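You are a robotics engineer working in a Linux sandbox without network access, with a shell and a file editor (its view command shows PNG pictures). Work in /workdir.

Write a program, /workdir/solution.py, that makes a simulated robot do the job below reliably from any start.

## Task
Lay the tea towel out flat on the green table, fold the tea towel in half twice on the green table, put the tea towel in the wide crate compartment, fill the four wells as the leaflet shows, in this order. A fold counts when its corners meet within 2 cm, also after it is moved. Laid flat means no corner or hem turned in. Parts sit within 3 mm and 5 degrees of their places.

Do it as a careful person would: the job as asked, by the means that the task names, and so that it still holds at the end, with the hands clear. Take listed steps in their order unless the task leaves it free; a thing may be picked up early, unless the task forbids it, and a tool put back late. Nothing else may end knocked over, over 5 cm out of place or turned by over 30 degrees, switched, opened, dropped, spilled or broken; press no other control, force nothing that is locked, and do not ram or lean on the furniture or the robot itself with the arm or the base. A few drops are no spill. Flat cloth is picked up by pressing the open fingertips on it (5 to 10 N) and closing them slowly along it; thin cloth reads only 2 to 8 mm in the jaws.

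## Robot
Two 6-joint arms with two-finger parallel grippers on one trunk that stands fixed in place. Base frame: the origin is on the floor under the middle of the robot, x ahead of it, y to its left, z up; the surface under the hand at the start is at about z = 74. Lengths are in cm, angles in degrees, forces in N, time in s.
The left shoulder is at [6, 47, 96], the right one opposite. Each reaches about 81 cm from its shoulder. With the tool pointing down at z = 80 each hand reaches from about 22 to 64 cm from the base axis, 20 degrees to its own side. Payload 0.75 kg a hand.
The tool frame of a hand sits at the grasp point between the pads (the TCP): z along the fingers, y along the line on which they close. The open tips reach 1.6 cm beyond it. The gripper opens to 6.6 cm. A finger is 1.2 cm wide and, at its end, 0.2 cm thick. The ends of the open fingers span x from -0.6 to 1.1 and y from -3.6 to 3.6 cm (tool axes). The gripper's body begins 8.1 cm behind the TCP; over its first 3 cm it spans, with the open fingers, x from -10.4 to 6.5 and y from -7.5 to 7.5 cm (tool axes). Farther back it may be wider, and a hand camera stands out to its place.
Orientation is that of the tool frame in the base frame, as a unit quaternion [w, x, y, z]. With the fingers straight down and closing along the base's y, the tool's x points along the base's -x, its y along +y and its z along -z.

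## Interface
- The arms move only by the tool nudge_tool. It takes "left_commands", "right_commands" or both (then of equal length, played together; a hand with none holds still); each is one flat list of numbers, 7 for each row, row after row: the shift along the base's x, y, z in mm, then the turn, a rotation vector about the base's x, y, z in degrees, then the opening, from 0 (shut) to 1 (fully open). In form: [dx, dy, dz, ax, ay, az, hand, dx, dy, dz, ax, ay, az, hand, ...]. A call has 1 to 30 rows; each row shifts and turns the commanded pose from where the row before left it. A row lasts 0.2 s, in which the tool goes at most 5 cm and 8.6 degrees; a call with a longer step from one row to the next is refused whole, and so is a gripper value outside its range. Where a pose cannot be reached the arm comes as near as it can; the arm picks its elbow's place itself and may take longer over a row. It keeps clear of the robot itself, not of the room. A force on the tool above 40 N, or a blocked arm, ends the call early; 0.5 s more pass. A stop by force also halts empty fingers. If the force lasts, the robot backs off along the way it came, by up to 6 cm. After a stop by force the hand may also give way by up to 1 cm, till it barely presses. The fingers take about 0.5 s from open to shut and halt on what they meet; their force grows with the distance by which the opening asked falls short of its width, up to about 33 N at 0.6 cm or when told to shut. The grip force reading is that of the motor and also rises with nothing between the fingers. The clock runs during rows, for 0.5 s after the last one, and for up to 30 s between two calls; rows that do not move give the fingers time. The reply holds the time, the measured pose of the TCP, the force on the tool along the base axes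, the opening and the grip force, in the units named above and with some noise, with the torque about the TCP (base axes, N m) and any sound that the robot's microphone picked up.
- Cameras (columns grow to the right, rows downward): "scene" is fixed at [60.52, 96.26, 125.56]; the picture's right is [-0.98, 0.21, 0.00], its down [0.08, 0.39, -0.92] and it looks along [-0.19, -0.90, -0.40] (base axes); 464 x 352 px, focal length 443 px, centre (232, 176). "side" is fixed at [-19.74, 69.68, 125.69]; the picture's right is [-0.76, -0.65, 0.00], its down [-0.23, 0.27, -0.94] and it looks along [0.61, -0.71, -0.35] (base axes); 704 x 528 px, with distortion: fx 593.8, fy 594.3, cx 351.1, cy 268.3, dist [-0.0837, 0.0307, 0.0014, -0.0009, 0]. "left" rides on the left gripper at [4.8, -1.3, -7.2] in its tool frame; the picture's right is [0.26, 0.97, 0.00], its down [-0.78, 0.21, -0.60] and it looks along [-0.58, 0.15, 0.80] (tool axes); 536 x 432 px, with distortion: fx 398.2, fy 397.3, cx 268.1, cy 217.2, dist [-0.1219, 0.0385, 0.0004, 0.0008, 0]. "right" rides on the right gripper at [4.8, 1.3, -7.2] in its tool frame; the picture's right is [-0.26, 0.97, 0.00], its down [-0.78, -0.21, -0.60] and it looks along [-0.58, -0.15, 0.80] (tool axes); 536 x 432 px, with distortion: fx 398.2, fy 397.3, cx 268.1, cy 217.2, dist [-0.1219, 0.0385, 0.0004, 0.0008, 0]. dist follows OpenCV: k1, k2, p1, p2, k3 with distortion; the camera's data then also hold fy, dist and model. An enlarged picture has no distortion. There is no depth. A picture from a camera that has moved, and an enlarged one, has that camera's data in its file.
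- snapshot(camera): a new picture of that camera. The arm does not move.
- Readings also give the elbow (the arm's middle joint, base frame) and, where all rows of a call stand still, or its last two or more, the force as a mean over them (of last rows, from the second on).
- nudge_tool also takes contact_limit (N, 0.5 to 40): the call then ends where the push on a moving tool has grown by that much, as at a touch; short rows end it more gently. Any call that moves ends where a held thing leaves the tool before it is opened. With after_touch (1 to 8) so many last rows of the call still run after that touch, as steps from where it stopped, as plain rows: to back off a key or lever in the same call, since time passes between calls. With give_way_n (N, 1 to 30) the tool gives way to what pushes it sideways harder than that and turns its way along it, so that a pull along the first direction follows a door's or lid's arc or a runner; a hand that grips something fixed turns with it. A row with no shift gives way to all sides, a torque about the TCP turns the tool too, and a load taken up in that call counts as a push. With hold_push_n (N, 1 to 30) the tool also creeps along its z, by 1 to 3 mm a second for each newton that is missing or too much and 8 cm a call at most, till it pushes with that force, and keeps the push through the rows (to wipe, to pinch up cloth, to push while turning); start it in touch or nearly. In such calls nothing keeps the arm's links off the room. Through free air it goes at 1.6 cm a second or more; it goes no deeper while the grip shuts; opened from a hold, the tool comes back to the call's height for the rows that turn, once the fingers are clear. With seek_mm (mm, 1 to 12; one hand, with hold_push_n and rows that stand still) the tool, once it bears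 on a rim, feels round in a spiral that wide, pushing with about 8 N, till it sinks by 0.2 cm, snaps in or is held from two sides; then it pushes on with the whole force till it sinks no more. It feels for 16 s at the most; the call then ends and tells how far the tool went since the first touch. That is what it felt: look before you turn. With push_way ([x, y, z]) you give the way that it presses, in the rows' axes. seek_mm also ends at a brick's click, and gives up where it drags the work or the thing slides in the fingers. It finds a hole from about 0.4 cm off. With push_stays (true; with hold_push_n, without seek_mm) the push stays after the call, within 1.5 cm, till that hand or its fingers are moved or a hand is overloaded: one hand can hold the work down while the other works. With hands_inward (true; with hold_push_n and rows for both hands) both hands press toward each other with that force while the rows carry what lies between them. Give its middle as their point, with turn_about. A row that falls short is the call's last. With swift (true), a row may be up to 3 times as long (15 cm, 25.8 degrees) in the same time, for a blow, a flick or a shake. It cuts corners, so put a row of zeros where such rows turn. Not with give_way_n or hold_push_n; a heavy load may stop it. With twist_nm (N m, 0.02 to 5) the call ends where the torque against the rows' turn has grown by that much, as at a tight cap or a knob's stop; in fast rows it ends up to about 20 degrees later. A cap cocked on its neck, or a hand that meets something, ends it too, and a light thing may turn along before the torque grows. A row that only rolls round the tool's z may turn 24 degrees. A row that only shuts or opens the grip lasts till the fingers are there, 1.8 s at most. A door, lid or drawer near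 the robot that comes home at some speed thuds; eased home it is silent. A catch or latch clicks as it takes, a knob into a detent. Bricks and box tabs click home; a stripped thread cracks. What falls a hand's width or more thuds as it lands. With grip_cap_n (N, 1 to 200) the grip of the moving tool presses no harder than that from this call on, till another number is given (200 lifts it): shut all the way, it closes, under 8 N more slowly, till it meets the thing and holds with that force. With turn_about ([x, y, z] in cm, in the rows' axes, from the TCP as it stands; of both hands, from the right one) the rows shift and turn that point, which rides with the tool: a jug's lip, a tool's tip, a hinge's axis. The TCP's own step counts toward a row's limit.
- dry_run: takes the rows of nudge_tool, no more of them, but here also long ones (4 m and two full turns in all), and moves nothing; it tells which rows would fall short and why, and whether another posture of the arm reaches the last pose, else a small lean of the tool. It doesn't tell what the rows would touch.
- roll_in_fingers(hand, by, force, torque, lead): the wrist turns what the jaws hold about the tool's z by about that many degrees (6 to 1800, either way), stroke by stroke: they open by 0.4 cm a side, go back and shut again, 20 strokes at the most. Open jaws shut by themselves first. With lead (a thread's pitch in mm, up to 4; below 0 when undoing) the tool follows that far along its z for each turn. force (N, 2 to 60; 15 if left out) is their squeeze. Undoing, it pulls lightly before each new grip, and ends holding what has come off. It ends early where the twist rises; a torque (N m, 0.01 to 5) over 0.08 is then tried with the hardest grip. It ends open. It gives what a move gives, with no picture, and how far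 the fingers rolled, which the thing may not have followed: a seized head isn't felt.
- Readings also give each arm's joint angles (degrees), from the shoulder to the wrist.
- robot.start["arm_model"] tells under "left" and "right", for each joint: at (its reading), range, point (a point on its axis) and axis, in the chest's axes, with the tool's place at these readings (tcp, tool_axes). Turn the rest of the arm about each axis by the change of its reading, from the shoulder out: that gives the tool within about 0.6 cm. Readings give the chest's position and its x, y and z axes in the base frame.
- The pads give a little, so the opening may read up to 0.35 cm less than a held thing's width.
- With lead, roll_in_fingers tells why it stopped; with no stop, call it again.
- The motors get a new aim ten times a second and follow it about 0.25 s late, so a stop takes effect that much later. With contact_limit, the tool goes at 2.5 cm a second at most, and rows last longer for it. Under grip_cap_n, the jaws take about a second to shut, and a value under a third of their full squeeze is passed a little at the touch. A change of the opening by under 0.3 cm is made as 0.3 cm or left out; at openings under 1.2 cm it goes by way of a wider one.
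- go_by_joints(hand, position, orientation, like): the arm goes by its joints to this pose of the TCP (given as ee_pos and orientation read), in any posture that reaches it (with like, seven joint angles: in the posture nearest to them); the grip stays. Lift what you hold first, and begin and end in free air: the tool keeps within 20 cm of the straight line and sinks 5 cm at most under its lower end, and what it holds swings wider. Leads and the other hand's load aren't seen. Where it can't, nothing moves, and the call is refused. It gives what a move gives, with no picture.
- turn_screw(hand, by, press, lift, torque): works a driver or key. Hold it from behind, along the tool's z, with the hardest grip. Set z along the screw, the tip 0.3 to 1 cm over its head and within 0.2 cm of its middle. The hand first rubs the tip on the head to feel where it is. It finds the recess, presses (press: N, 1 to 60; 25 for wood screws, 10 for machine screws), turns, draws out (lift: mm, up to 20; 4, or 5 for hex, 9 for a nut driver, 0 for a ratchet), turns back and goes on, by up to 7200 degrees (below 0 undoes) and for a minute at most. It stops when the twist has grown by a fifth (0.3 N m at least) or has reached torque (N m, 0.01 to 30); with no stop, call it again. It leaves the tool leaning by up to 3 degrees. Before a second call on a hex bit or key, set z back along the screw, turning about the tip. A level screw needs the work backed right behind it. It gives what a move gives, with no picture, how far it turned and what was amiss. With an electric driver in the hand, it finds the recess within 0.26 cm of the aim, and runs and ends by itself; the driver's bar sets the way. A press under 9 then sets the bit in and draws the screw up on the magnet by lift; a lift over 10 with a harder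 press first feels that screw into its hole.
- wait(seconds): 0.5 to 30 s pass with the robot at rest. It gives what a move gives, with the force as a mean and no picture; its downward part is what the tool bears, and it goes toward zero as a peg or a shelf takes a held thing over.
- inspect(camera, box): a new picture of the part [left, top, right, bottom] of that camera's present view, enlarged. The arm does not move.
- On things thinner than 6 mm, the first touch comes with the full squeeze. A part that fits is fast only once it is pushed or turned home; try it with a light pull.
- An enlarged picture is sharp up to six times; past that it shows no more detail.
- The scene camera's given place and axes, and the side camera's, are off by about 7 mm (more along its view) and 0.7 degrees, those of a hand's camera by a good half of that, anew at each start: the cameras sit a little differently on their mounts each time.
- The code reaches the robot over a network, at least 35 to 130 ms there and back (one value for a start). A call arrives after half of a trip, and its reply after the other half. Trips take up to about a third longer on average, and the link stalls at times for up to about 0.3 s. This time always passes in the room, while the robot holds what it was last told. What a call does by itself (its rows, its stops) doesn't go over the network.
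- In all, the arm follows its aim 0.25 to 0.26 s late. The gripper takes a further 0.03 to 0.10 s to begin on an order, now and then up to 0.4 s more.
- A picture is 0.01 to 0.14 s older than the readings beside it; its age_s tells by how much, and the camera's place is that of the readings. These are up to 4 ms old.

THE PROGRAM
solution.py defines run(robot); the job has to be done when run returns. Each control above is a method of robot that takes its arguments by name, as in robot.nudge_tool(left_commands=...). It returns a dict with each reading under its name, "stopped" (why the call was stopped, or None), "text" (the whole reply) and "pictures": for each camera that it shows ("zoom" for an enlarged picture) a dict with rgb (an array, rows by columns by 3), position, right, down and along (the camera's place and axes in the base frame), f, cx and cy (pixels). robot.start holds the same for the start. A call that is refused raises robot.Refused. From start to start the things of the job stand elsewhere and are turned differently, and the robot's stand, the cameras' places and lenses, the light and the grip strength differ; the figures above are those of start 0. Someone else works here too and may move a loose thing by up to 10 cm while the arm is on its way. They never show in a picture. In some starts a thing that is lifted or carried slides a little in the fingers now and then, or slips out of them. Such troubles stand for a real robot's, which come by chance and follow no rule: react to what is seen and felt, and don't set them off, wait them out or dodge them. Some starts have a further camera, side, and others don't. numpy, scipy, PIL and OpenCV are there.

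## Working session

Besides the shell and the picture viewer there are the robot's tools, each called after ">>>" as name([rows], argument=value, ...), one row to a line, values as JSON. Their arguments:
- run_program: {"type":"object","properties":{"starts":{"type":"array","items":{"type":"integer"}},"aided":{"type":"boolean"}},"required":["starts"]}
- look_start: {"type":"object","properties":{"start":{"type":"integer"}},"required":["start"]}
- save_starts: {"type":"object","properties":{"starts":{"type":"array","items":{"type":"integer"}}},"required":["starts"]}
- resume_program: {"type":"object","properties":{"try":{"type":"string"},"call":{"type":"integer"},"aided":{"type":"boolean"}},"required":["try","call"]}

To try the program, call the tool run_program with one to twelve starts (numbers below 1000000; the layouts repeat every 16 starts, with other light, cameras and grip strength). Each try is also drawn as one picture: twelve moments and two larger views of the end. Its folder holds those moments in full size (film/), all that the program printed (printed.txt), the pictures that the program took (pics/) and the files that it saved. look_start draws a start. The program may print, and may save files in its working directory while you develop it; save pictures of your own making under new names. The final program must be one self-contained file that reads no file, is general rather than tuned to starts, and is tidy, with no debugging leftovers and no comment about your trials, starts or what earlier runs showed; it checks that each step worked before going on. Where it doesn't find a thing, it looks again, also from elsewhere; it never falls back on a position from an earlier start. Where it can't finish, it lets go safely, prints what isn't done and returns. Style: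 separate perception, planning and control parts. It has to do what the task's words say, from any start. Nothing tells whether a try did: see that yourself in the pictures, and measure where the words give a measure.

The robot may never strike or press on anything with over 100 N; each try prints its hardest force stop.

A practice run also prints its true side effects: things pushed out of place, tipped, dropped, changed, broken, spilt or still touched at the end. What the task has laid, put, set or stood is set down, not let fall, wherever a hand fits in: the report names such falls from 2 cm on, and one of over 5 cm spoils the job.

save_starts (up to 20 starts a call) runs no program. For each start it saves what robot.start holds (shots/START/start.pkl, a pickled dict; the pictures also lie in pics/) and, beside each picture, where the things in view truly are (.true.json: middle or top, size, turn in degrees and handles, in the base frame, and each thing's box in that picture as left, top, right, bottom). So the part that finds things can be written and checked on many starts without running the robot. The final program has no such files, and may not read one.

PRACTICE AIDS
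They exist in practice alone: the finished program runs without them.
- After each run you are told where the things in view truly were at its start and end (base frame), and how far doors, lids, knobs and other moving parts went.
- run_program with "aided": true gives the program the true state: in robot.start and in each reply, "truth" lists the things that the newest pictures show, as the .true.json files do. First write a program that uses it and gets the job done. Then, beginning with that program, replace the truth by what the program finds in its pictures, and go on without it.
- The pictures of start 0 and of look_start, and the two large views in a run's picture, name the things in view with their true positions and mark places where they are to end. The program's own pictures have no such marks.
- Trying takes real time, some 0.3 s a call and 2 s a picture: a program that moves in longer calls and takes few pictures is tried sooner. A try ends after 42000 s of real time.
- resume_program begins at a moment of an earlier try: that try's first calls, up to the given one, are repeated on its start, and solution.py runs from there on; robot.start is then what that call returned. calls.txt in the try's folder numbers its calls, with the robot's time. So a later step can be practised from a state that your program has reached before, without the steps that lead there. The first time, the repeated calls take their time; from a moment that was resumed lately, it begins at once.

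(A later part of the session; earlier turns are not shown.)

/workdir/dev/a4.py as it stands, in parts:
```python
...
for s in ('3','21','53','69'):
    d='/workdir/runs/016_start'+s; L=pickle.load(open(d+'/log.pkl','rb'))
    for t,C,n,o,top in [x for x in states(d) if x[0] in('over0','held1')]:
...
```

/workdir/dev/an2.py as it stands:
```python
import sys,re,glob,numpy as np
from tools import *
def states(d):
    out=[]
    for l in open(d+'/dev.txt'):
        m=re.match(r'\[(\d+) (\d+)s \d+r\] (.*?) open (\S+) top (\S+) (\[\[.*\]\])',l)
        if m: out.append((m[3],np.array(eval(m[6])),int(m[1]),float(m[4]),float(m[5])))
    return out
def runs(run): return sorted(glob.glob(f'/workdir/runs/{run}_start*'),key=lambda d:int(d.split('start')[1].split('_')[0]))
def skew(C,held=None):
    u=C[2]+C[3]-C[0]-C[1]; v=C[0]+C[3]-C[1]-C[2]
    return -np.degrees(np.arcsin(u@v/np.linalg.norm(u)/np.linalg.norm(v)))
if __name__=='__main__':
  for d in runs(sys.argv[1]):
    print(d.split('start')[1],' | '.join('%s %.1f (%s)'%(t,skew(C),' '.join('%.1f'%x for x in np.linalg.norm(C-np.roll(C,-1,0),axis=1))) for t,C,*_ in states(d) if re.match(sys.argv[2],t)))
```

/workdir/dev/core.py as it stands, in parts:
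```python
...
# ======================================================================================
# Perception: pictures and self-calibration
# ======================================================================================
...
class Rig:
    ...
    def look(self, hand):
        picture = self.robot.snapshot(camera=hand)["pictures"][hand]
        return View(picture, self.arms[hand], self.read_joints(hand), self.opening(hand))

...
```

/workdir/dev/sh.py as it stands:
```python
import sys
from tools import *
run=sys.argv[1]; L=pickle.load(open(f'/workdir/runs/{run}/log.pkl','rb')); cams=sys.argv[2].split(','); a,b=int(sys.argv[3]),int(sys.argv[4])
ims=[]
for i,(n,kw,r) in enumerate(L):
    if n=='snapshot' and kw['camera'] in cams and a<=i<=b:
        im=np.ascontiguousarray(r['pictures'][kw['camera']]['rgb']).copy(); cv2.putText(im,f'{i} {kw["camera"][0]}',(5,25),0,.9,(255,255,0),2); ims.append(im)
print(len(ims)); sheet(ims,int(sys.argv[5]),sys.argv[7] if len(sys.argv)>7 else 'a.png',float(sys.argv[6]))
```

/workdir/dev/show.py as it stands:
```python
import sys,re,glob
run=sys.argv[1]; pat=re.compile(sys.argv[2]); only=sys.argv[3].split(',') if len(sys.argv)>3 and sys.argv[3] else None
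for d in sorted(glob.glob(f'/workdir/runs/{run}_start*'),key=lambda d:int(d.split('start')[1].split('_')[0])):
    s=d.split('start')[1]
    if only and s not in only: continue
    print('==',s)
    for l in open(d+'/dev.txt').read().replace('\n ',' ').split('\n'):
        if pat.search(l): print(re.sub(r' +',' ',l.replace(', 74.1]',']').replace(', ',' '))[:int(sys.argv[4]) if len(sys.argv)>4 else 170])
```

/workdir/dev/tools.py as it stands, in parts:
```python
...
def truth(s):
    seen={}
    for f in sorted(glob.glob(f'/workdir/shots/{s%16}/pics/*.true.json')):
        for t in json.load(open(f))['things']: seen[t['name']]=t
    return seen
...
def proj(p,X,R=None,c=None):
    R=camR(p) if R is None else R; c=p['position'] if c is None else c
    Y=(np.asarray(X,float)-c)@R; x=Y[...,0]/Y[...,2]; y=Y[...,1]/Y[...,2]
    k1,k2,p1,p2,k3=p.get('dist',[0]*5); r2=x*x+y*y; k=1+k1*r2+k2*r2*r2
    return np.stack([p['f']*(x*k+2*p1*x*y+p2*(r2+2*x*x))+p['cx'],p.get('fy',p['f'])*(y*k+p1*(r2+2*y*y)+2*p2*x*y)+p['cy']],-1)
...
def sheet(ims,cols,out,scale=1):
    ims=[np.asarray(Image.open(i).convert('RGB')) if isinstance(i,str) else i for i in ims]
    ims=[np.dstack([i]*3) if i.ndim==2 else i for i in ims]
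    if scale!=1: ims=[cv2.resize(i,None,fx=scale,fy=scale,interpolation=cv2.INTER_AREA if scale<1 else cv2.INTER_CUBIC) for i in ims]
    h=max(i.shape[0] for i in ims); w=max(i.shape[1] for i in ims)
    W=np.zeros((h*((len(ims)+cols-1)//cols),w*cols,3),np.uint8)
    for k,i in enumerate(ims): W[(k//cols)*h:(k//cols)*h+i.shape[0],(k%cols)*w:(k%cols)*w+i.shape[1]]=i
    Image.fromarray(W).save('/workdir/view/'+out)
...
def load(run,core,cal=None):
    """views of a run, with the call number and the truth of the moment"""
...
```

View /workdir/view/a.png

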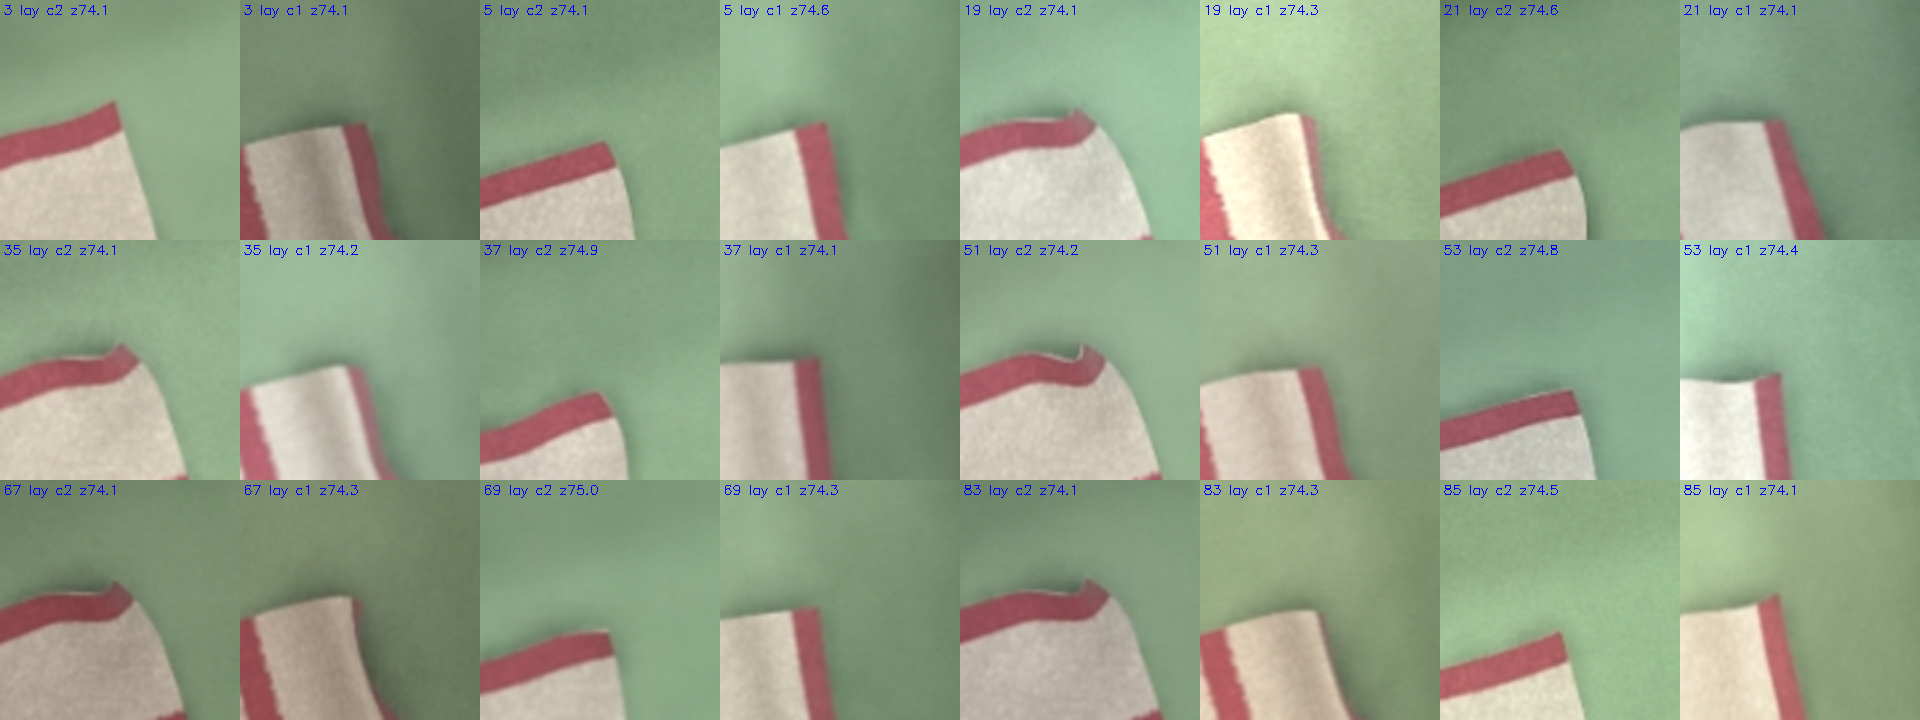

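```bash
cd /workdir/dev; python3 show.py 019 'FOLD2 open|SKID|gripped3|hang3|held3|MOVED|skid|inner|edge grip|overhang' '3,19,35,51,67,83' 170; cat > tags.py <<'EOF'
# tags.py run starts tag-regex cams back cols scale : pictures just before matching states
import sys,re,os
from an2 import *
only=sys.argv[2].split(',') if sys.argv[2] else None; cams=sys.argv[4].split(','); B=int(sys.argv[5]); ims=[]
for d in runs(sys.argv[1]):
    s=d.split('start')[1]
    if only and s not in only: continue
    L=pickle.load(open(d+'/log.pkl','rb'))
    for t,C,n,*_ in states(d):
        if not re.match(sys.argv[3],t): continue
        for c in cams:
            k=[i for i in range(n-B,n+1) if L[i][0]=='snapshot' and L[i][1]['camera']==c]
            if not k: ims.append(np.zeros((9,9,3),np.uint8)); continue
            p=L[k[-1]][2]['pictures'][c]; im=np.ascontiguousarray(p['rgb']).copy()
            if c in('scene','side'):
                u=proj(p,C.mean(0)); im=cv2.resize(cv2.getRectSubPix(im,(214,173),tuple(u.astype(float))),(536,432),interpolation=cv2.INTER_CUBIC)
            cv2.putText(im,f'{s} {t}',(5,25),0,.9,(255,255,0),2); ims.append(im)
sheet(ims,int(sys.argv[6]),'a.png',float(sys.argv[7]))
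EOF
python3 tags.py 019 3,19,35,67,83 'SKID|gripped3|end' right 3 6 .6
```

```text
== 3
[115 171s 1062r] skid 0 -0.2 [-0.44 22.11 -0.02] [-0.52 22.4 ] [-5.1 -2.3 5.5]
[121 176s 1086r] overhang open 0.49 top 76.7 [[44.9 10.8 74.3] [44.4 11.1] [44.8 56.7] [44.6 55.9 74.4]]
[121 176s 1086r] inner 0.058131444888424255 [37.3 55.9]
[128 189s 1133r] edge grip l tip [37.38 55.89 74.36] err [ 0.08 -0.01 0.06] op 0.26
[147 203s 1288r] FOLD2 open 0.25 top 78.4 [[45.1 10.9 74.2] [44.5 11.2] [44.2 9.4 75.0] [44.2 9.8 74.8]]
[153 214s 1380r] skid 0 -0.23 [ 4.12 -19.32 -0.12] [ 3.89 -19.33] [-7.8 11.6 3.3]
[158 220s 1408r] SKID open 0.25 top 78.4 [[48.9 -8.4 74.2] [48.3 -8.1] [48.1 -9.9 75.0] [48.0 -9.5 74.8]]
[168 232s 1500r] gripped3 open 0.25 top 79.0 [[48.8 -8.4 74.3] [48.3 -8.1] [45.8 -9.6 77.3] [46.0 -8.9 74.7]]
[171 239s 1588r] hang3 open 0.25 top 96.3 [[48.3 -9.0 74.2] [47.7 -8.3] [31.3 -23.0 93.5] [34.1 -25.8 91.3]]
[174 243s 1650r] held3 open 0.29 top 79.5 [[48.1 -9.0 74.3] [47.5 -8.3] [47.3 -23.8 75.8] [46.5 -24.9 74.6]]
[177 247s 1678r] MOVED open 0.3 top 79.6 [[48.1 -9.0 74.3] [47.5 -8.3] [47.1 -23.7 75.1] [46.2 -25.0 74.6]]
== 19
[103 160s 1034r] skid 0 -0.2 [-5.43 21.99 0.01] [-5.71 22.16] [ 6. -0.5 -3. ]
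[109 166s 1059r] overhang open 0.51 top 75.7 [[30.6 12.7] [30.2 13.3] [29.7 57.6 73.0] [30.4 58.0 72.9]]
[109 166s 1059r] inner 2.156503315873742 [37.47 55.9 ]
[115 177s 1106r] edge grip l tip [37.48 56.19 74.32] err [0.02 0.29 0.02] op 0.27
[134 190s 1242r] FOLD2 open 0.25 top 76.5 [[30.6 12.7] [30.0 13.3] [30.0 12.4 74.9] [30.5 12.3 75.0]]
[140 202s 1317r] skid 0 -0.1 [ 3.55 -21.58 -0.11] [ 3.41 -21.73] [-8.2 11.4 4.7]
[145 206s 1346r] SKID open 0.26 top 76.4 [[32.8 -6.9] [32.3 -6.3] [32.3 -7.2 74.9] [32.8 -7.3 75.0]]
[153 216s 1433r] gripped3 open 0.23 top 78.5 [[34.3 -6.1 75.8] [33.6 -5.8 76.2] [33.6 -6.4 76.2] [33.7 -6.3 77.2]]
[157 223s 1534r] hang3 open 0.07 top 97.2 [[34.8 -34.9 93.6] [34.5 -35.7 94.4] [34.7 -36.0 95.3] [34.0 -35.9 96.4]]
[160 228s 1595r] held3 open 0.23 top 78.5 [[52.2 -36.2 74.6] [51.8 -36.6 74.7] [52.5 -36.5 76.4] [51.9 -36.3 77.6]]
[163 231s 1624r] MOVED open 0.25 top 76.9 [[52.4 -36.6 74.6] [52.1 -37.3 74.6] [53.1 -37.4 74.6] [53.1 -37.2 74.9]]
== 35
[105 160s 1054r] skid 0 -0.19 [ 0.25 21.73 -0.02] [ 0.25 22.07] [-5.3 -2.5 5.8]
[111 166s 1078r] overhang open 0.5 top 75.7 [[45.4 11.7 74.3] [44.8 12.4] [44.0 57.6 73.7] [45.5 57.2 74.2]]
[111 166s 1078r] inner 1.0915827296895984 [37.36 55.9 ]
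[118 178s 1127r] edge grip l tip [37.29 55.71 74.44] err [-0.07 -0.19 0.14] op 0.24
[137 190s 1271r] FOLD2 open 0.26 top 76.1 [[45.5 11.7 74.2] [44.9 12.4] [44.2 10.4 74.7] [45.4 10.8 74.5]]
[143 202s 1366r] skid 0 -0.19 [ 3.67 -20.4 -0.11] [ 3.48 -20.27] [-0.1 2.1 4.9]
[148 207s 1395r] SKID open 0.25 top 76.1 [[48.9 -8.7 74.2] [48.3 -8.0] [47.6 -10.0 74.7] [48.8 -9.6 74.5]]
[157 218s 1476r] gripped3 open 0.24 top 79.4 [[48.2 -7.8] [48.7 -6.6 74.2] [46.3 -8.9 76.1] [47.7 -8.7 74.8]]
[160 224s 1556r] hang3 open 0.1 top 97.1 [[36.2 -28.1 91.5] [32.8 -22.5 76.7] [32.9 -23.7 94.6] [35.5 -27.3 91.2]]
[163 229s 1609r] held3 open 0.24 top 78.1 [[49.4 -22.5 74.6] [35.0 -24.8 75.7] [52.2 -25.0 76.3] [51.1 -23.0 75.6]]
[166 232s 1633r] MOVED open 0.25 top 77.5 [[49.1 -22.2 74.6] [34.8 -24.8 75.8] [52.7 -24.1 74.6] [51.0 -22.0 74.7]]
== 51
[105 157s 987r] skid 0 -0.11 [-6.14 21.97 -0.02] [-6.06 22.25] [ 5.8 -0.6 -5.1]
[111 163s 1009r] overhang open 0.51 top 76.2 [[37.3 7.5 74.2] [36.4 8.1 74.2] [29.9 52.6] [30.8 52.7]]
[111 163s 1009r] inner -2.5300571856194267 [37.36 55.9 ]
[117 174s 1035r] edge grip l tip [37.56 55.91 74.45] err [0.21 0.01 0.15] op 0.0
[120 174s 1038r] Traceback (most recent call last): File "solution.py" line 735 in run main(tap) ~~~~^^^^^ File "solution.py" line 1084 in main u=fold2E(g,d); robot.say('
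<run_path>.Failure: no edge grip
== 67
[104 164s 1025r] skid 0 -0.16 [-0.67 22.13 0. ] [-0.47 22.24] [-5.6 -1.9 5.2]
[110 170s 1048r] overhang open 0.5 top 76.4 [[45.6 12.5 74.2] [44.4 12.9] [44.2 58.1 73.4] [45.0 57.8 73.7]]
[110 170s 1048r] inner 1.7328978077640187 [37.22 55.9 ]
[117 182s 1095r] edge grip l tip [37.24 55.91 74.4 ] err [0.02 0.01 0.1 ] op 0.26
[136 197s 1242r] FOLD2 open 0.27 top 76.8 [[45.7 12.6] [44.6 13.0] [44.0 11.5 74.9] [44.8 11.7 74.8]]
[142 209s 1334r] skid 0 -0.2 [ 4.02 -21.02 -0.05] [ 3.72 -21.13] [-8.1 11.3 5.3]
[147 214s 1365r] SKID open 0.27 top 76.8 [[49.4 -8.3] [48.2 -7.9] [47.7 -9.4 74.9] [48.4 -9.3 74.8]]
[155 224s 1476r] gripped3 open 0.23 top 79.7 [[46.3 -8.8 75.7] [47.4 -8.6 74.7] [45.5 -8.2 78.4] [46.3 -8.8 77.6]]
[158 231s 1587r] hang3 open 0.1 top 97.4 [[34.3 -24.4 92.9] [37.4 -38.1 76.5] [33.3 -24.2 95.5] [34.7 -24.3 94.6]]
[161 236s 1650r] held3 open 0.22 top 78.7 [[49.9 -23.3 74.6] [39.2 -38.0 74.6] [51.8 -25.2 77.3] [52.5 -24.1 76.9]]
[164 240s 1682r] MOVED open 0.24 top 77.8 [[49.7 -23.2 74.6] [39.2 -38.0 74.6] [52.8 -23.7 74.7] [52.7 -22.9 74.6]]
== 83
[105 158s 1000r] skid 0 -0.23 [-6.17 22.42 0.01] [-6.42 22.71] [ 5.7 -1.7 -2.2]
[111 163s 1023r] overhang open 0.5 top 75.9 [[31.3 12.3] [30.4 13.1] [29.4 57.7 73.4] [30.2 57.8 73.4]]
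[111 163s 1023r] inner 1.9607427107278141 [37.25 55.9 ]
[117 175s 1070r] edge grip l tip [37.4 55.97 74.43] err [0.15 0.07 0.13] op 0.27
[136 188s 1213r] FOLD2 open 0.25 top 76.8 [[31.2 12.4] [30.0 13.2] [30.4 12.1 75.0] [30.9 12.2 75.0]]
[143 201s 1297r] skid 0 -0.19 [ 3.12 -21.26 -0.06] [ 3.23 -21.64] [-7.7 11.9 3.3]
[148 206s 1326r] SKID open 0.26 top 76.7 [[33.7 -8.6] [32.5 -7.7] [32.8 -8.8 75.0] [33.3 -8.7 75.0]]
[156 216s 1405r] gripped3 open 0.23 top 79.8 [[37.7 -7.6 75.8] [36.6 -7.3 75.3] [36.0 -7.9 76.1] [35.0 -7.1 79.1]]
[159 223s 1498r] hang3 open 0.06 top 97.9 [[31.6 -34.7 96.7] [32.7 -36.0 94.8] [29.9 -37.5 95.6] [29.8 -36.6 96.0]]
[162 227s 1556r] held3 open 0.23 top 78.9 [[48.6 -35.0 77.7] [50.2 -36.0 76.9] [47.3 -37.5 77.7] [47.0 -36.5 77.6]]
[165 231s 1588r] MOVED open 0.26 top 76.8 [[53.2 -35.7 74.6] [52.7 -37.4 74.6] [53.4 -37.8 74.8] [52.9 -37.7 74.9]]
```

View /workdir/view/a.png

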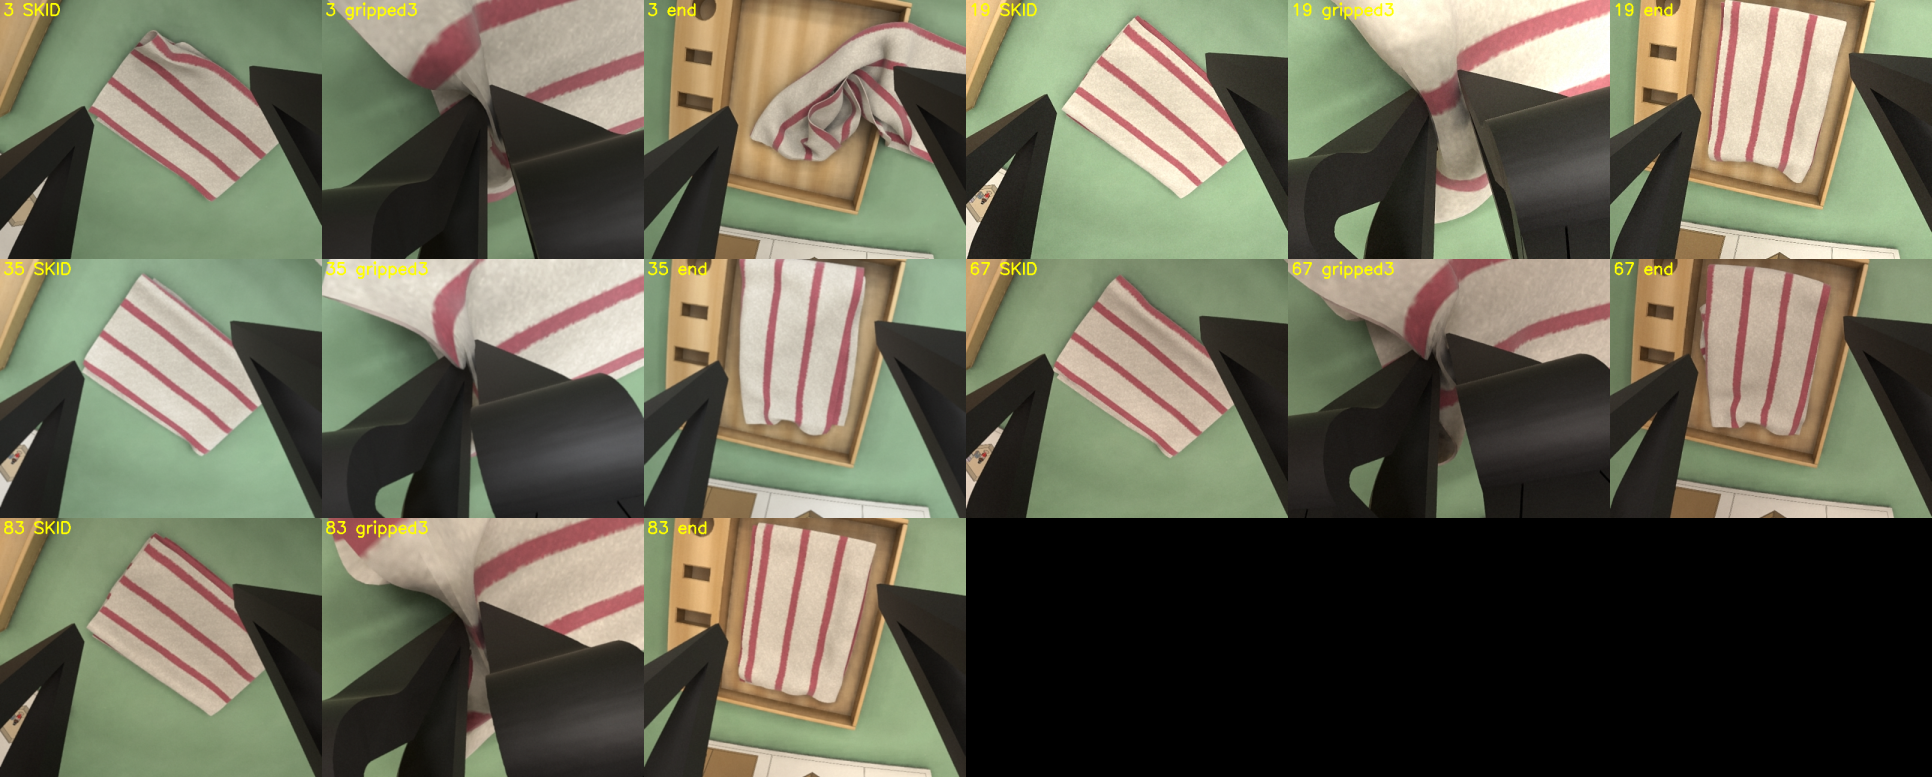

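```bash
cd /workdir/dev; cat t8.py c1.py c2.py | cut -c1-260; cat ../runs/005_start0/dev.txt | head -20 | cut -c1-200; ls ../runs ../shots | tr '\n' ' ' | cut -c1-1500; python3 - <<'EOF'
from tools import *
for s in range(16):
    T=truth(s); print(s,'c',T['green table']['top'] if 'top' in T['green table'] else T['green table'].get('centre'),' '.join('%s(%.0f,%.0f,%.0f)'%(n.split()[-1][:3],t['centre'][0],t['centre'][1],t['yaw']) for n,t in T.items() if 'centre' in t and n not in('green table','tea towel','wide crate compartment')), np.array(T['tea towel']['own_corners'])[:,:2].round().astype(int).tolist())
print(truth(0)['tea towel'])
EOF
```

```text
from tools import *
import core
from core import *
S=[0,1,2,3,4,5,8,9,12,13,14,15]
def chroma(v):
    f=v.smooth+4; c=np.log(f[...,[0,2]]/f[...,1:2])
    g=(c[...,0]<-.11)&(c[...,1]<-.08)&(f[...,1]>70)&(f[...,1]<250)
    t=np.median(c[g],0) if g.mean()>.02 else np.array([-.19,-.23])
    return c-t
ims=[]
for s in S:
    arms,V=load(f'005_start{s}',core); V=V[:20]
    hid={h:grown(np.percentile([v.smooth.max(2) for v in V if v.arm.hand==h],80,axis=0)<80,5) for h in HANDS}
    X,Y=np.meshgrid(np.arange(92,12,-.25),np.arange(62,-86,-.25),indexing='ij'); G=np.dstack([X,Y,X*0+74.1])
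    free=np.zeros(X.shape); seen=np.zeros(X.shape); acc=np.zeros(X.shape+(3,)); W=np.zeros(X.shape)
    for v in V:
        c=chroma(v); tab=(c[...,0]<.085)&(abs(c[...,1])<.11)&(c[...,0]>-.15)&(v.smooth[...,1]>45)
        u=v.project(G).astype(np.float32); rm=lambda a:cv2.remap(a.astype(np.float32),u[...,0],u[...,1],cv2.INTER_LINEAR)
        ok=rm(~hid[v.arm.hand])>.99; t=rm(tab)*ok; free+=t; seen+=ok
        d=G-v.camera.p; w=ok*(-d[...,2]/norm(d))**30+1e-12*ok; acc+=rm(v.rgb)*w[...,None]; W+=w
    im=(acc/np.maximum(W,1e-20)[...,None]); m=(free>.6); im[m]=(40,90,40); im[seen==0]=(0,0,80)
    im=im.astype(np.uint8).copy()
    for x in range(20,91,10): cv2.line(im,(0,int((92-x)*4)),(8,int((92-x)*4)),(255,255,0))
    for c in truth(s)['tea towel']['own_corners']: cv2.circle(im,(int((62-c[1])*4),int((92-c[0])*4)),3,(0,255,255))
    cv2.putText(im,str(s),(12,20),0,.7,(255,255,0),2); ims.append(im)
sheet(ims,3,'a.png')
from tools import *
from lib0 import *
from scipy.optimize import least_squares
from scipy.ndimage import map_coordinates
import sys
def views(run,h):
    L=pickle.load(open(f'/workdir/runs/{run}/log.pkl','rb')); out=[]; last=None; prev=None
    for n,kw,r,c in L:
        if 'left_ee_pos' in r: prev=last; last=r; cmd=c
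        if h in r.get('pictures',{}): out.append(dict(r['pictures'][h],read=last,prev=prev,cmd=cmd))
    return out
def masks(rgb):
    f=cv2.GaussianBlur(rgb.astype(np.float32),(0,0),0.8); R,G,B=f[...,0],f[...,1],f[...,2]; S=R+G+B+1
    green=((G-R)/S>0.025)&((G-B)/S>0.02)&(S>150)
    wood=((R-B)/S>0.06)&(R>=G-1)&(S>170)
    return green,wood
def hull_res(p,R,c,box,pts):
    u=proj(p,box,R,c); idx=cv2.convexHull(u.astype(np.float32),returnPoints=False).ravel()
    return idx
def undist(p,uv):
    K=np.array([[p['f'],0,p['cx']],[0,p.get('fy',p['f']),p['cy']],[0,0,1]])
    return cv2.undistortPointsIter(np.asarray(uv,np.float64).reshape(-1,1,2),K,np.array(p.get('dist',np.zeros(5)),float),None,None,(3,20,1e-8)).reshape(-1,2)
def silfit(p,C):
    g,w=masks(p['rgb']); 
    n,lab,st,_=cv2.connectedComponentsWithStats(cv2.morphologyEx(w.astype(np.uint8),cv2.MORPH_OPEN,np.ones((5,5))))
    k=1+np.argmax(st[1:,4]); w=lab==k
    e=w&(cv2.dilate(g.astype(np.uint8),np.ones((5,5)))>0)&~(cv2.erode(w.astype(np.uint8),np.ones((3,3)))>0)
    uv=np.argwhere(e)[:,::-1]; xy=undist(p,uv)
    box=np.array([[x,y,z] for x in(-14,14) for y in(-14.4,14.4) for z in(0,3.6)])+C
    def res(x):
        R=vrot(x[:3])@camR(p); Y=(box-p['position']-x[3:])@R; u=Y[:,:2]/Y[:,2:]
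        H=u[cv2.convexHull(u.astype(np.float32),returnPoints=False).ravel()]
        d=np.roll(H,-1,0)-H; nn=np.c_[d[:,1],-d[:,0]]/np.linalg.norm(d,axis=1)[:,None]
        return np.r_[((xy[:,None]-H)*nn).sum(-1).max(1)*400,x[3:]*2,x[:3]*.1]
    o=least_squares(res,np.zeros(6),loss='soft_l1',f_scale=3); o=least_squares(res,o.x,loss='cauchy',f_scale=1)
    return o.x,len(uv),np.median(abs(o.fun))
def rectify(p,R,c,z,x0,x1,y0,y1,res=0.05):
    X,Y=np.meshgrid(np.arange(x1,x0,-res),np.arange(y1,y0,-res),indexing='ij')
    u=proj(p,np.dstack([X,Y,np.full_like(X,z)]),R,c).astype(np.float32)
    return cv2.remap(p['rgb'],u[...,0],u[...,1],cv2.INTER_CUBIC)
if __name__=='__main__':
  ims=[]
  for s in (0,11,3):
    C=np.array([42,-34 if s==3 else -44,74.])
    for i,p in enumerate(views(f'004_start{s}','right')):
        if i==1: continue
        x,n,m=silfit(p,C)
        if s==0: print(s,i,x,n,round(m,2))
        if s==11 and i in(2,3,4,7,8,11): ims.append(rectify(p,vrot(x[:3])@camR(p),p['position']+x[3:],77.6,27,57,-60,-48,0.04))
  sheet(ims,6,'a.png')
from c1 import *
def seg(a,b,step=0.5,trim=0.25):
    a,b=np.array(a,float),np.array(b,float); L=np.linalg.norm(b-a); t=(b-a)/L
    s=np.linspace(trim,L-trim,max(2,int(L/step)))[:,None]; return np.c_[a+s*t,np.tile(t,(len(s),1))]
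def rect(cx,cy,a,b,z,step=0.5):
    c=[(cx-a,cy-b,z),(cx+a,cy-b,z),(cx+a,cy+b,z),(cx-a,cy+b,z)]
    return np.vstack([seg(c[i],c[(i+1)%4],step) for i in range(4)])
def circ(cx,cy,r,z,n=30):
    t=np.linspace(0,2*np.pi,n,endpoint=False); return np.c_[cx+r*np.cos(t),cy+r*np.sin(t),t*0+z,-np.sin(t),np.cos(t),t*0]
def model(w):
    wy=w[0]; z=w[1]
    return np.vstack([circ(w[2],wy,w[3],z),rect(w[4],wy,w[5],w[6],z,.3),rect(w[7],wy,w[8],w[9],z,.3),circ(w[10],wy,w[11],z,20)])
W0=np.array([-10.6,3.6,9.52,2.8,2.54,1.02,2.6,-3.56,.87,1.9,-9.82,1.7])
def fingermask(vs):
    m=np.percentile([v['rgb'].max(2) for v in vs],70,axis=0)<75
    return cv2.dilate(cv2.morphologyEx(m.astype(np.uint8),cv2.MORPH_CLOSE,np.ones((9,9))),np.ones((11,11)))>0
def edges(p,R,c,M,bad,rng,feat):
    u=proj(p,M[:,:3],R,c); t=proj(p,M[:,:3]+M[:,3:]*.01,R,c)-u; n=np.c_[t[:,1],-t[:,0]]/np.linalg.norm(t,axis=1)[:,None]
    s=np.arange(-rng-1,rng+1.01,.5); P=u[:,None]+s[None,:,None]*n[:,None]
    ok=(P[...,0]>2).all(1)&(P[...,0]<533).all(1)&(P[...,1]>2).all(1)&(P[...,1]<429).all(1)&(((M[:,:3]-c)@R)[:,2]>5)
    ok&=map_coordinates(bad.astype(float),[P[...,1],P[...,0]],order=0).max(1)==0
    v=map_coordinates(feat,[P[...,1],P[...,0]],order=1); g=abs(v[:,2:]-v[:,:-2]); k=g[:,1:-1].argmax(1)+1; i=np.arange(len(k))
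    a,b,cc=g[i,k-1],g[i,k],g[i,k+1]; d=s[1:-1][k]+.25*np.clip((a-cc)/(a-2*b+cc-1e-9),-1,1)
    ok&=(b>0.02)&(abs(d)<rng-.5)
    return ok,u+d[:,None]*n,n
def outer(c,C):
    out=[]
    cs=np.array([(-14,-14.4),(14,-14.4),(14,14.4),(-14,14.4)])
    for i in range(4):
        a,b=cs[i],cs[(i+1)%4]; n=unit([b[1]-a[1],a[0]-b[0]]); z=0 if (c[:2]-C[:2]-a)@n>0 else 3.6
        out.append(seg([*a,z],[*b,z],.6,1))
    return np.vstack(out)
def refine(p,C,x,bad,w=W0):
    f=cv2.GaussianBlur(p['rgb'].astype(np.float32),(0,0),0.8); lum=np.log(f.sum(2)+20); ch=f[...,0]-f[...,1]; ch=ch/250
    off=np.r_[C,0,0,0]
    for rng in(5,3,2.5):
        R=vrot(x[:3])@camR(p); c=p['position']+x[3:]
        M1=model(w)+off; M2=outer(c,C)+off
        o1,u1,n1=edges(p,R,c,M1,bad,rng,lum); o2,u2,n2=edges(p,R,c,M2,bad,rng,ch)
        X=np.vstack([M1[o1],M2[o2]])[:,:3]; u=np.vstack([u1[o1],u2[o2]]); n=np.vstack([n1[o1],n2[o2]])
        o=least_squares(lambda x:np.r_[((proj(p,X,vrot(x[:3])@camR(p),p['position']+x[3:])-u)*n).sum(1),x[3:]*.3],x,loss='cauchy',f_scale=.5); x=o.x
    cov=np.linalg.pinv(o.jac.T@o.jac)*.25
    return x,np.median(abs(o.fun)),np.sqrt(np.diag(cov)),(o1,u1,n1,M2[o2,:3],u2[o2],n2[o2])
if __name__=='__main__':
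  D={}
  for s in (0,11,3):
    C=np.array([42,-34 if s==3 else -44,74.]); vs=views(f'004_start{s}','right'); bad=fingermask(vs); D[s]=[]
    for i,p in enumerate(vs):
        if i<2 or (i-2)%4==3: continue
        x,n,m=silfit(p,C); x,m,sd,e=refine(p,C,x,bad)
        if e[0].sum()<40: continue
        R=vrot(x[:3])@camR(p); c=p['position']+x[3:]; Rt=quat_R(p['read']['right_orientation']); pt=np.array(p['read']['right_ee_pos'])
        dt=c+vrot(x[:3])@(pt-p['position'])-pt
        print(s,i,'rot',x[:3],'in tool',Rt.T@x[:3],'dtcp',dt,'in tool',Rt.T@dt,'res %.2f'%m,sd[:3].max().round(2))
        D[s].append((p,x,e,C))
  pickle.dump(D,open('d2.pkl','wb'))
[1 2s]  l [ 36.87  26.66 112.49] err [-0.09  0.17 -0.07] [ 0.3 -0.1 -0. ] F [-9.3  4.3 -7. ] op 6.59 0.0
[1 2s]  r [ 35.95 -15.81 107.62] err [ 0.17 -0.08 -0.05] [-0.2 -0.3  0.1] F [-8.1 -5.8 -4.5] op 6.59 0.1
[4 4s]  l [ 45.69  24.28 107.83] err [ 0.01  0.36 -0.18] [-0.1  0.   0. ] F [ 1.  -0.3  2.7] op 6.59 0.2
[4 4s]  r [ 34.2  -14.57  94.78] err [-0.02  0.35 -0.13] [-0.3  0.   0.4] F [ 5.7  7.7 -0.1] op 6.59 0.0
[7 6s]  l [ 39.51  23.46 106.87] err [-0.05 -0.11 -0.12] [ 0.2 -0.2 -0.2] F [ 8.4 -5.9  4.4] op 6.59 0.0
[7 6s]  r [ 36.5  -19.65 104.72] err [-0.08  0.06 -0.3 ] [-0.2 -0.1 -0.1] F [-0.7  0.2 -5.4] op 6.59 0.1
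[10 10s]  l [42.46 35.23 94.52] err [ 0.09 -0.11  0.2 ] [-0.  -0.3 -0. ] F [ 4.1 -2.4  1. ] op 6.59 0.1
[10 10s]  r [ 35.19 -39.4   94.59] err [-0.05  0.08 -0.06] [-0.5 -0.2  0.2] F [6.3 4.6 0.8] op 6.59 0.0
[13 13s]  l [ 31.49  11.14 102.54] err [-0.35  0.01  0.08] [ 0.1 -0.  -0.2] F [-6.6 12.8 -4.8] op 6.59 0.0
[13 13s]  r [ 40.77 -50.18 102.79] err [-0.08 -0.01 -0.02] [-0.3 -0.2  0.4] F [-9.  -0.1 -3.6] op 6.59 0.1
[16 16s]  l [ 36.15   6.39 104.26] err [-0.01  0.21 -0.32] [0.8 0.5 0.1] F [ 5.1 -6.3  1.6] op 6.59 0.0
[16 16s]  r [ 36.58 -38.74 109.47] err [ 0.07  0.05 -0.15] [-0.   0.4 -0. ] F [ 2.2 -0.9 -2.1] op 6.59 0.0
[19 18s]  l [38.79  9.28 94.96] err [ 0.04  0.13 -0.4 ] [0.2 0.1 0. ] F [ 9.2 -8.3  1.1] op 6.59 0.1
[19 18s]  r [ 44.34 -31.98 102.68] err [-0.07 -0.   -0.18] [-0.1  0.1 -0.2] F [-10.4  -4.7  -3.3] op 6.59 0.1
[22 21s]  l [ 32.39  10.52 104.9 ] err [-0.13  0.12 -0.4 ] [0.5 0.1 0.2] F [ 3.2 -3.9 -0.4] op 6.59 0.1
[22 21s]  r [ 34.88 -40.54  91.89] err [-0.12 -0.03 -0.3 ] [-0.4  0.2 -0.1] F [ 6.2  3.1 -0.4] op 6.59 0.1
[25 23s]  l [ 20.32  -1.36 105.67] err [-0.09  0.09 -0.05] [ 0.4  0.1 -0. ] F [ 2.5 -8.2  1.5] op 6.59 0.1
[25 23s]  r [ 38.5  -36.8   97.51] err [-0.06 -0.01 -0.11] [-0.2  0.2  0. ] F [7.5 1.9 2.1] op 6.59 0.0
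[28 26s]  l [ 37.2    4.33 102.54] err [ 0.06  0.08 -0.01] [ 0.2 -0.3 -0.1] F [ 0.6 -0.4  4.4] op 6.59 0.0
[28 26s]  r [ 38.03 -40.8  103.71] err [-0.1   0.14 -0.11] [-0.1  0.   0.1] F [-0.6  1.3 -5.4] op 6.59 0.0
../runs: 002_start0 003_start3 004_start0 004_start11 004_start3 005_start0 005_start1 005_start12 005_start13 005_start14 005_start15 005_start2 005_start3 005_start4 005_start5 005_start8 005_start9 006_start1 006_start3 006_start5 007_start15 007_start3 007_start5 008_start5 009_start15 009_start3 009_start5 010_start15 010_start3 010_start5 011_start19 011_start21 011_start3 011_start35 011_start37 011_start5 011_start51 011_start53 011_start67 011_start69 011_start83 011_start85 012_start19 012_start21 012_start3 012_start35 012_start37 012_start5 012_start51 012_start53 012_start67 012_start69 012_start83 012_start85 013_start19 013_start21 013_start3 013_start35 013_start37 013_start5 013_start51 013_start53 013_start67 013_start69 013_start83 013_start85 014_start19 014_start21 014_start3 014_start35 014_start37 014_start5 014_start51 014_start53 014_start67 014_start69 014_start83 014_start85 015_start19 015_start21 015_start3 015_start35 015_start37 015_start5 015_start51 015_start53 015_start67 015_start69 015_start83 015_start85 016_start19 016_start21 016_start3 016_start35 016_start37 016_start5 016_start51 016_start53 016_start67 016_start69 016_start83 016_start85 017_start19 017_start21 017_start3 017_start35 017_start37 017_start5 017_start51 017_start53 017_start67 017_start69 017_start83 017_start85 018_start19 018_start21 018_start3 018_start35 018_start37 018_start5 018_start51 018_start53 018_start67 018_start69 018_start83 018_start85 019_start19 019_s
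0 c [54.9, -14.0, 74.0] tin(72,29,-127) bar(50,12,-149) mat(52,36,110) bot(40,24,53) cra(42,-44,-90) [[43, 6], [51, 5], [61, 6], [52, -19]]
1 c [54.9, -19.0, 74.0] tin(58,1,67) bar(54,16,75) mat(40,17,-89) bot(34,25,-76) cra(42,-49,-90) lea(71,-44,-80) [[36, -2], [44, -1], [52, 3], [53, -24]]
2 c [54.9, -4.0, 74.0] tin(48,20,151) bar(69,24,103) mat(48,50,152) bot(30,22,-166) [[38, 15], [43, 10], [56, 0], [33, -11]]
3 c [55.0, -4.0, 74.0] tin(44,35,0) bar(59,25,-157) mat(29,26,148) bot(48,43,-111) cra(42,-34,-90) [[34, 12], [42, 11], [56, 14], [47, -12]]
4 c [55.0, -14.0, 74.0] tin(64,16,-4) bar(56,17,164) mat(51,39,65) bot(30,7,166) cra(42,-44,-90) [[41, 10], [47, 5], [61, -3], [38, -13]]
5 c [54.9, -4.0, 74.0] tin(59,48,-82) bar(28,35,-161) mat(41,22,-156) bot(34,41,-174) [[38, 19], [47, 19], [60, 20], [50, -6]]
6 c [55.0, -14.0, 74.0] tin(33,11,174) bar(48,15,45) mat(60,23,-25) bot(54,32,-123) cra(42,-44,-90) [[39, 3], [45, -3], [58, -9], [33, -22]]
7 c [54.9, -14.0, 74.0] tin(39,13,41) bar(36,34,130) mat(31,23,-164) bot(69,21,-74) cra(42,-44,-90) [[46, 12], [52, 7], [59, 3], [42, -10]]
8 c [59.9, -19.0, 74.0] tin(47,8,-145) bar(56,18,-61) mat(30,5,28) bot(58,26,-166) cra(47,-49,-90) lea(78,-52,-88) [[40, 0], [48, 0], [61, 2], [50, -24]]
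9 c [54.9, -14.0, 74.0] tin(52,22,-177) bar(45,36,108) mat(31,7,66) bot(27,30,178) [[41, 9], [47, 5], [60, 2], [38, -14]]
10 c [54.9, -14.0, 74.0] tin(48,35,-151) bar(49,20,-132) mat(61,36,-52) bot(26,8,-20) cra(42,-44,-90) lea(76,-42,-92) [[44, 5], [53, 3], [63, 4], [55, -19]]
11 c [54.9, -14.0, 74.0] tin(68,17,47) bar(49,26,-43) mat(38,23,172) bot(24,27,97) [[39, 8], [47, 3], [62, 2], [46, -18]]
12 c [55.0, -14.0, 74.0] tin(55,26,-87) bar(32,29,97) mat(45,37,84) bot(40,17,-174) cra(42,-44,-90) [[38, 11], [46, 9], [58, 9], [51, -14]]
13 c [59.9, -19.0, 74.0] tin(61,4,57) bar(51,18,163) mat(30,14,159) bot(44,36,35) cra(47,-49,-90) [[42, -6], [50, -8], [63, -7], [51, -31]]
14 c [55.0, -24.0, 74.0] tin(42,28,133) bar(38,6,-30) mat(49,9,-135) bot(29,15,-178) cra(42,-54,-90) [[42, -5], [49, -10], [59, -13], [40, -28]]
15 c [54.9, -14.0, 74.0] tin(55,39,-136) bar(32,27,94) mat(32,8,-162) bot(50,16,-163) cra(42,-44,-90) [[33, 3], [44, 3], [58, 9], [48, -17]]
{'name': 'tea towel', 'centre': [50.5, -1.8, 75.9], 'corners': [[37.8, 2.7, 74.4], [52.5, -19.1, 74.2], [62.3, -10.7, 74.1], [61.1, 6.0, 74.1]], 'top_z': 80.1, 'own_corners': [[42.8, 6.0, 74.1], [51.4, 5.0, 74.1], [61.1, 6.0, 74.1], [52.5, -19.1, 74.2]], 'lies_open': 0.28, 'box': [312, 298, 366, 371]}
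```

```bash
cd /workdir/dev; python3 sh.py 005_start1 left,right 0 200 5 .7
```

```text
26
```

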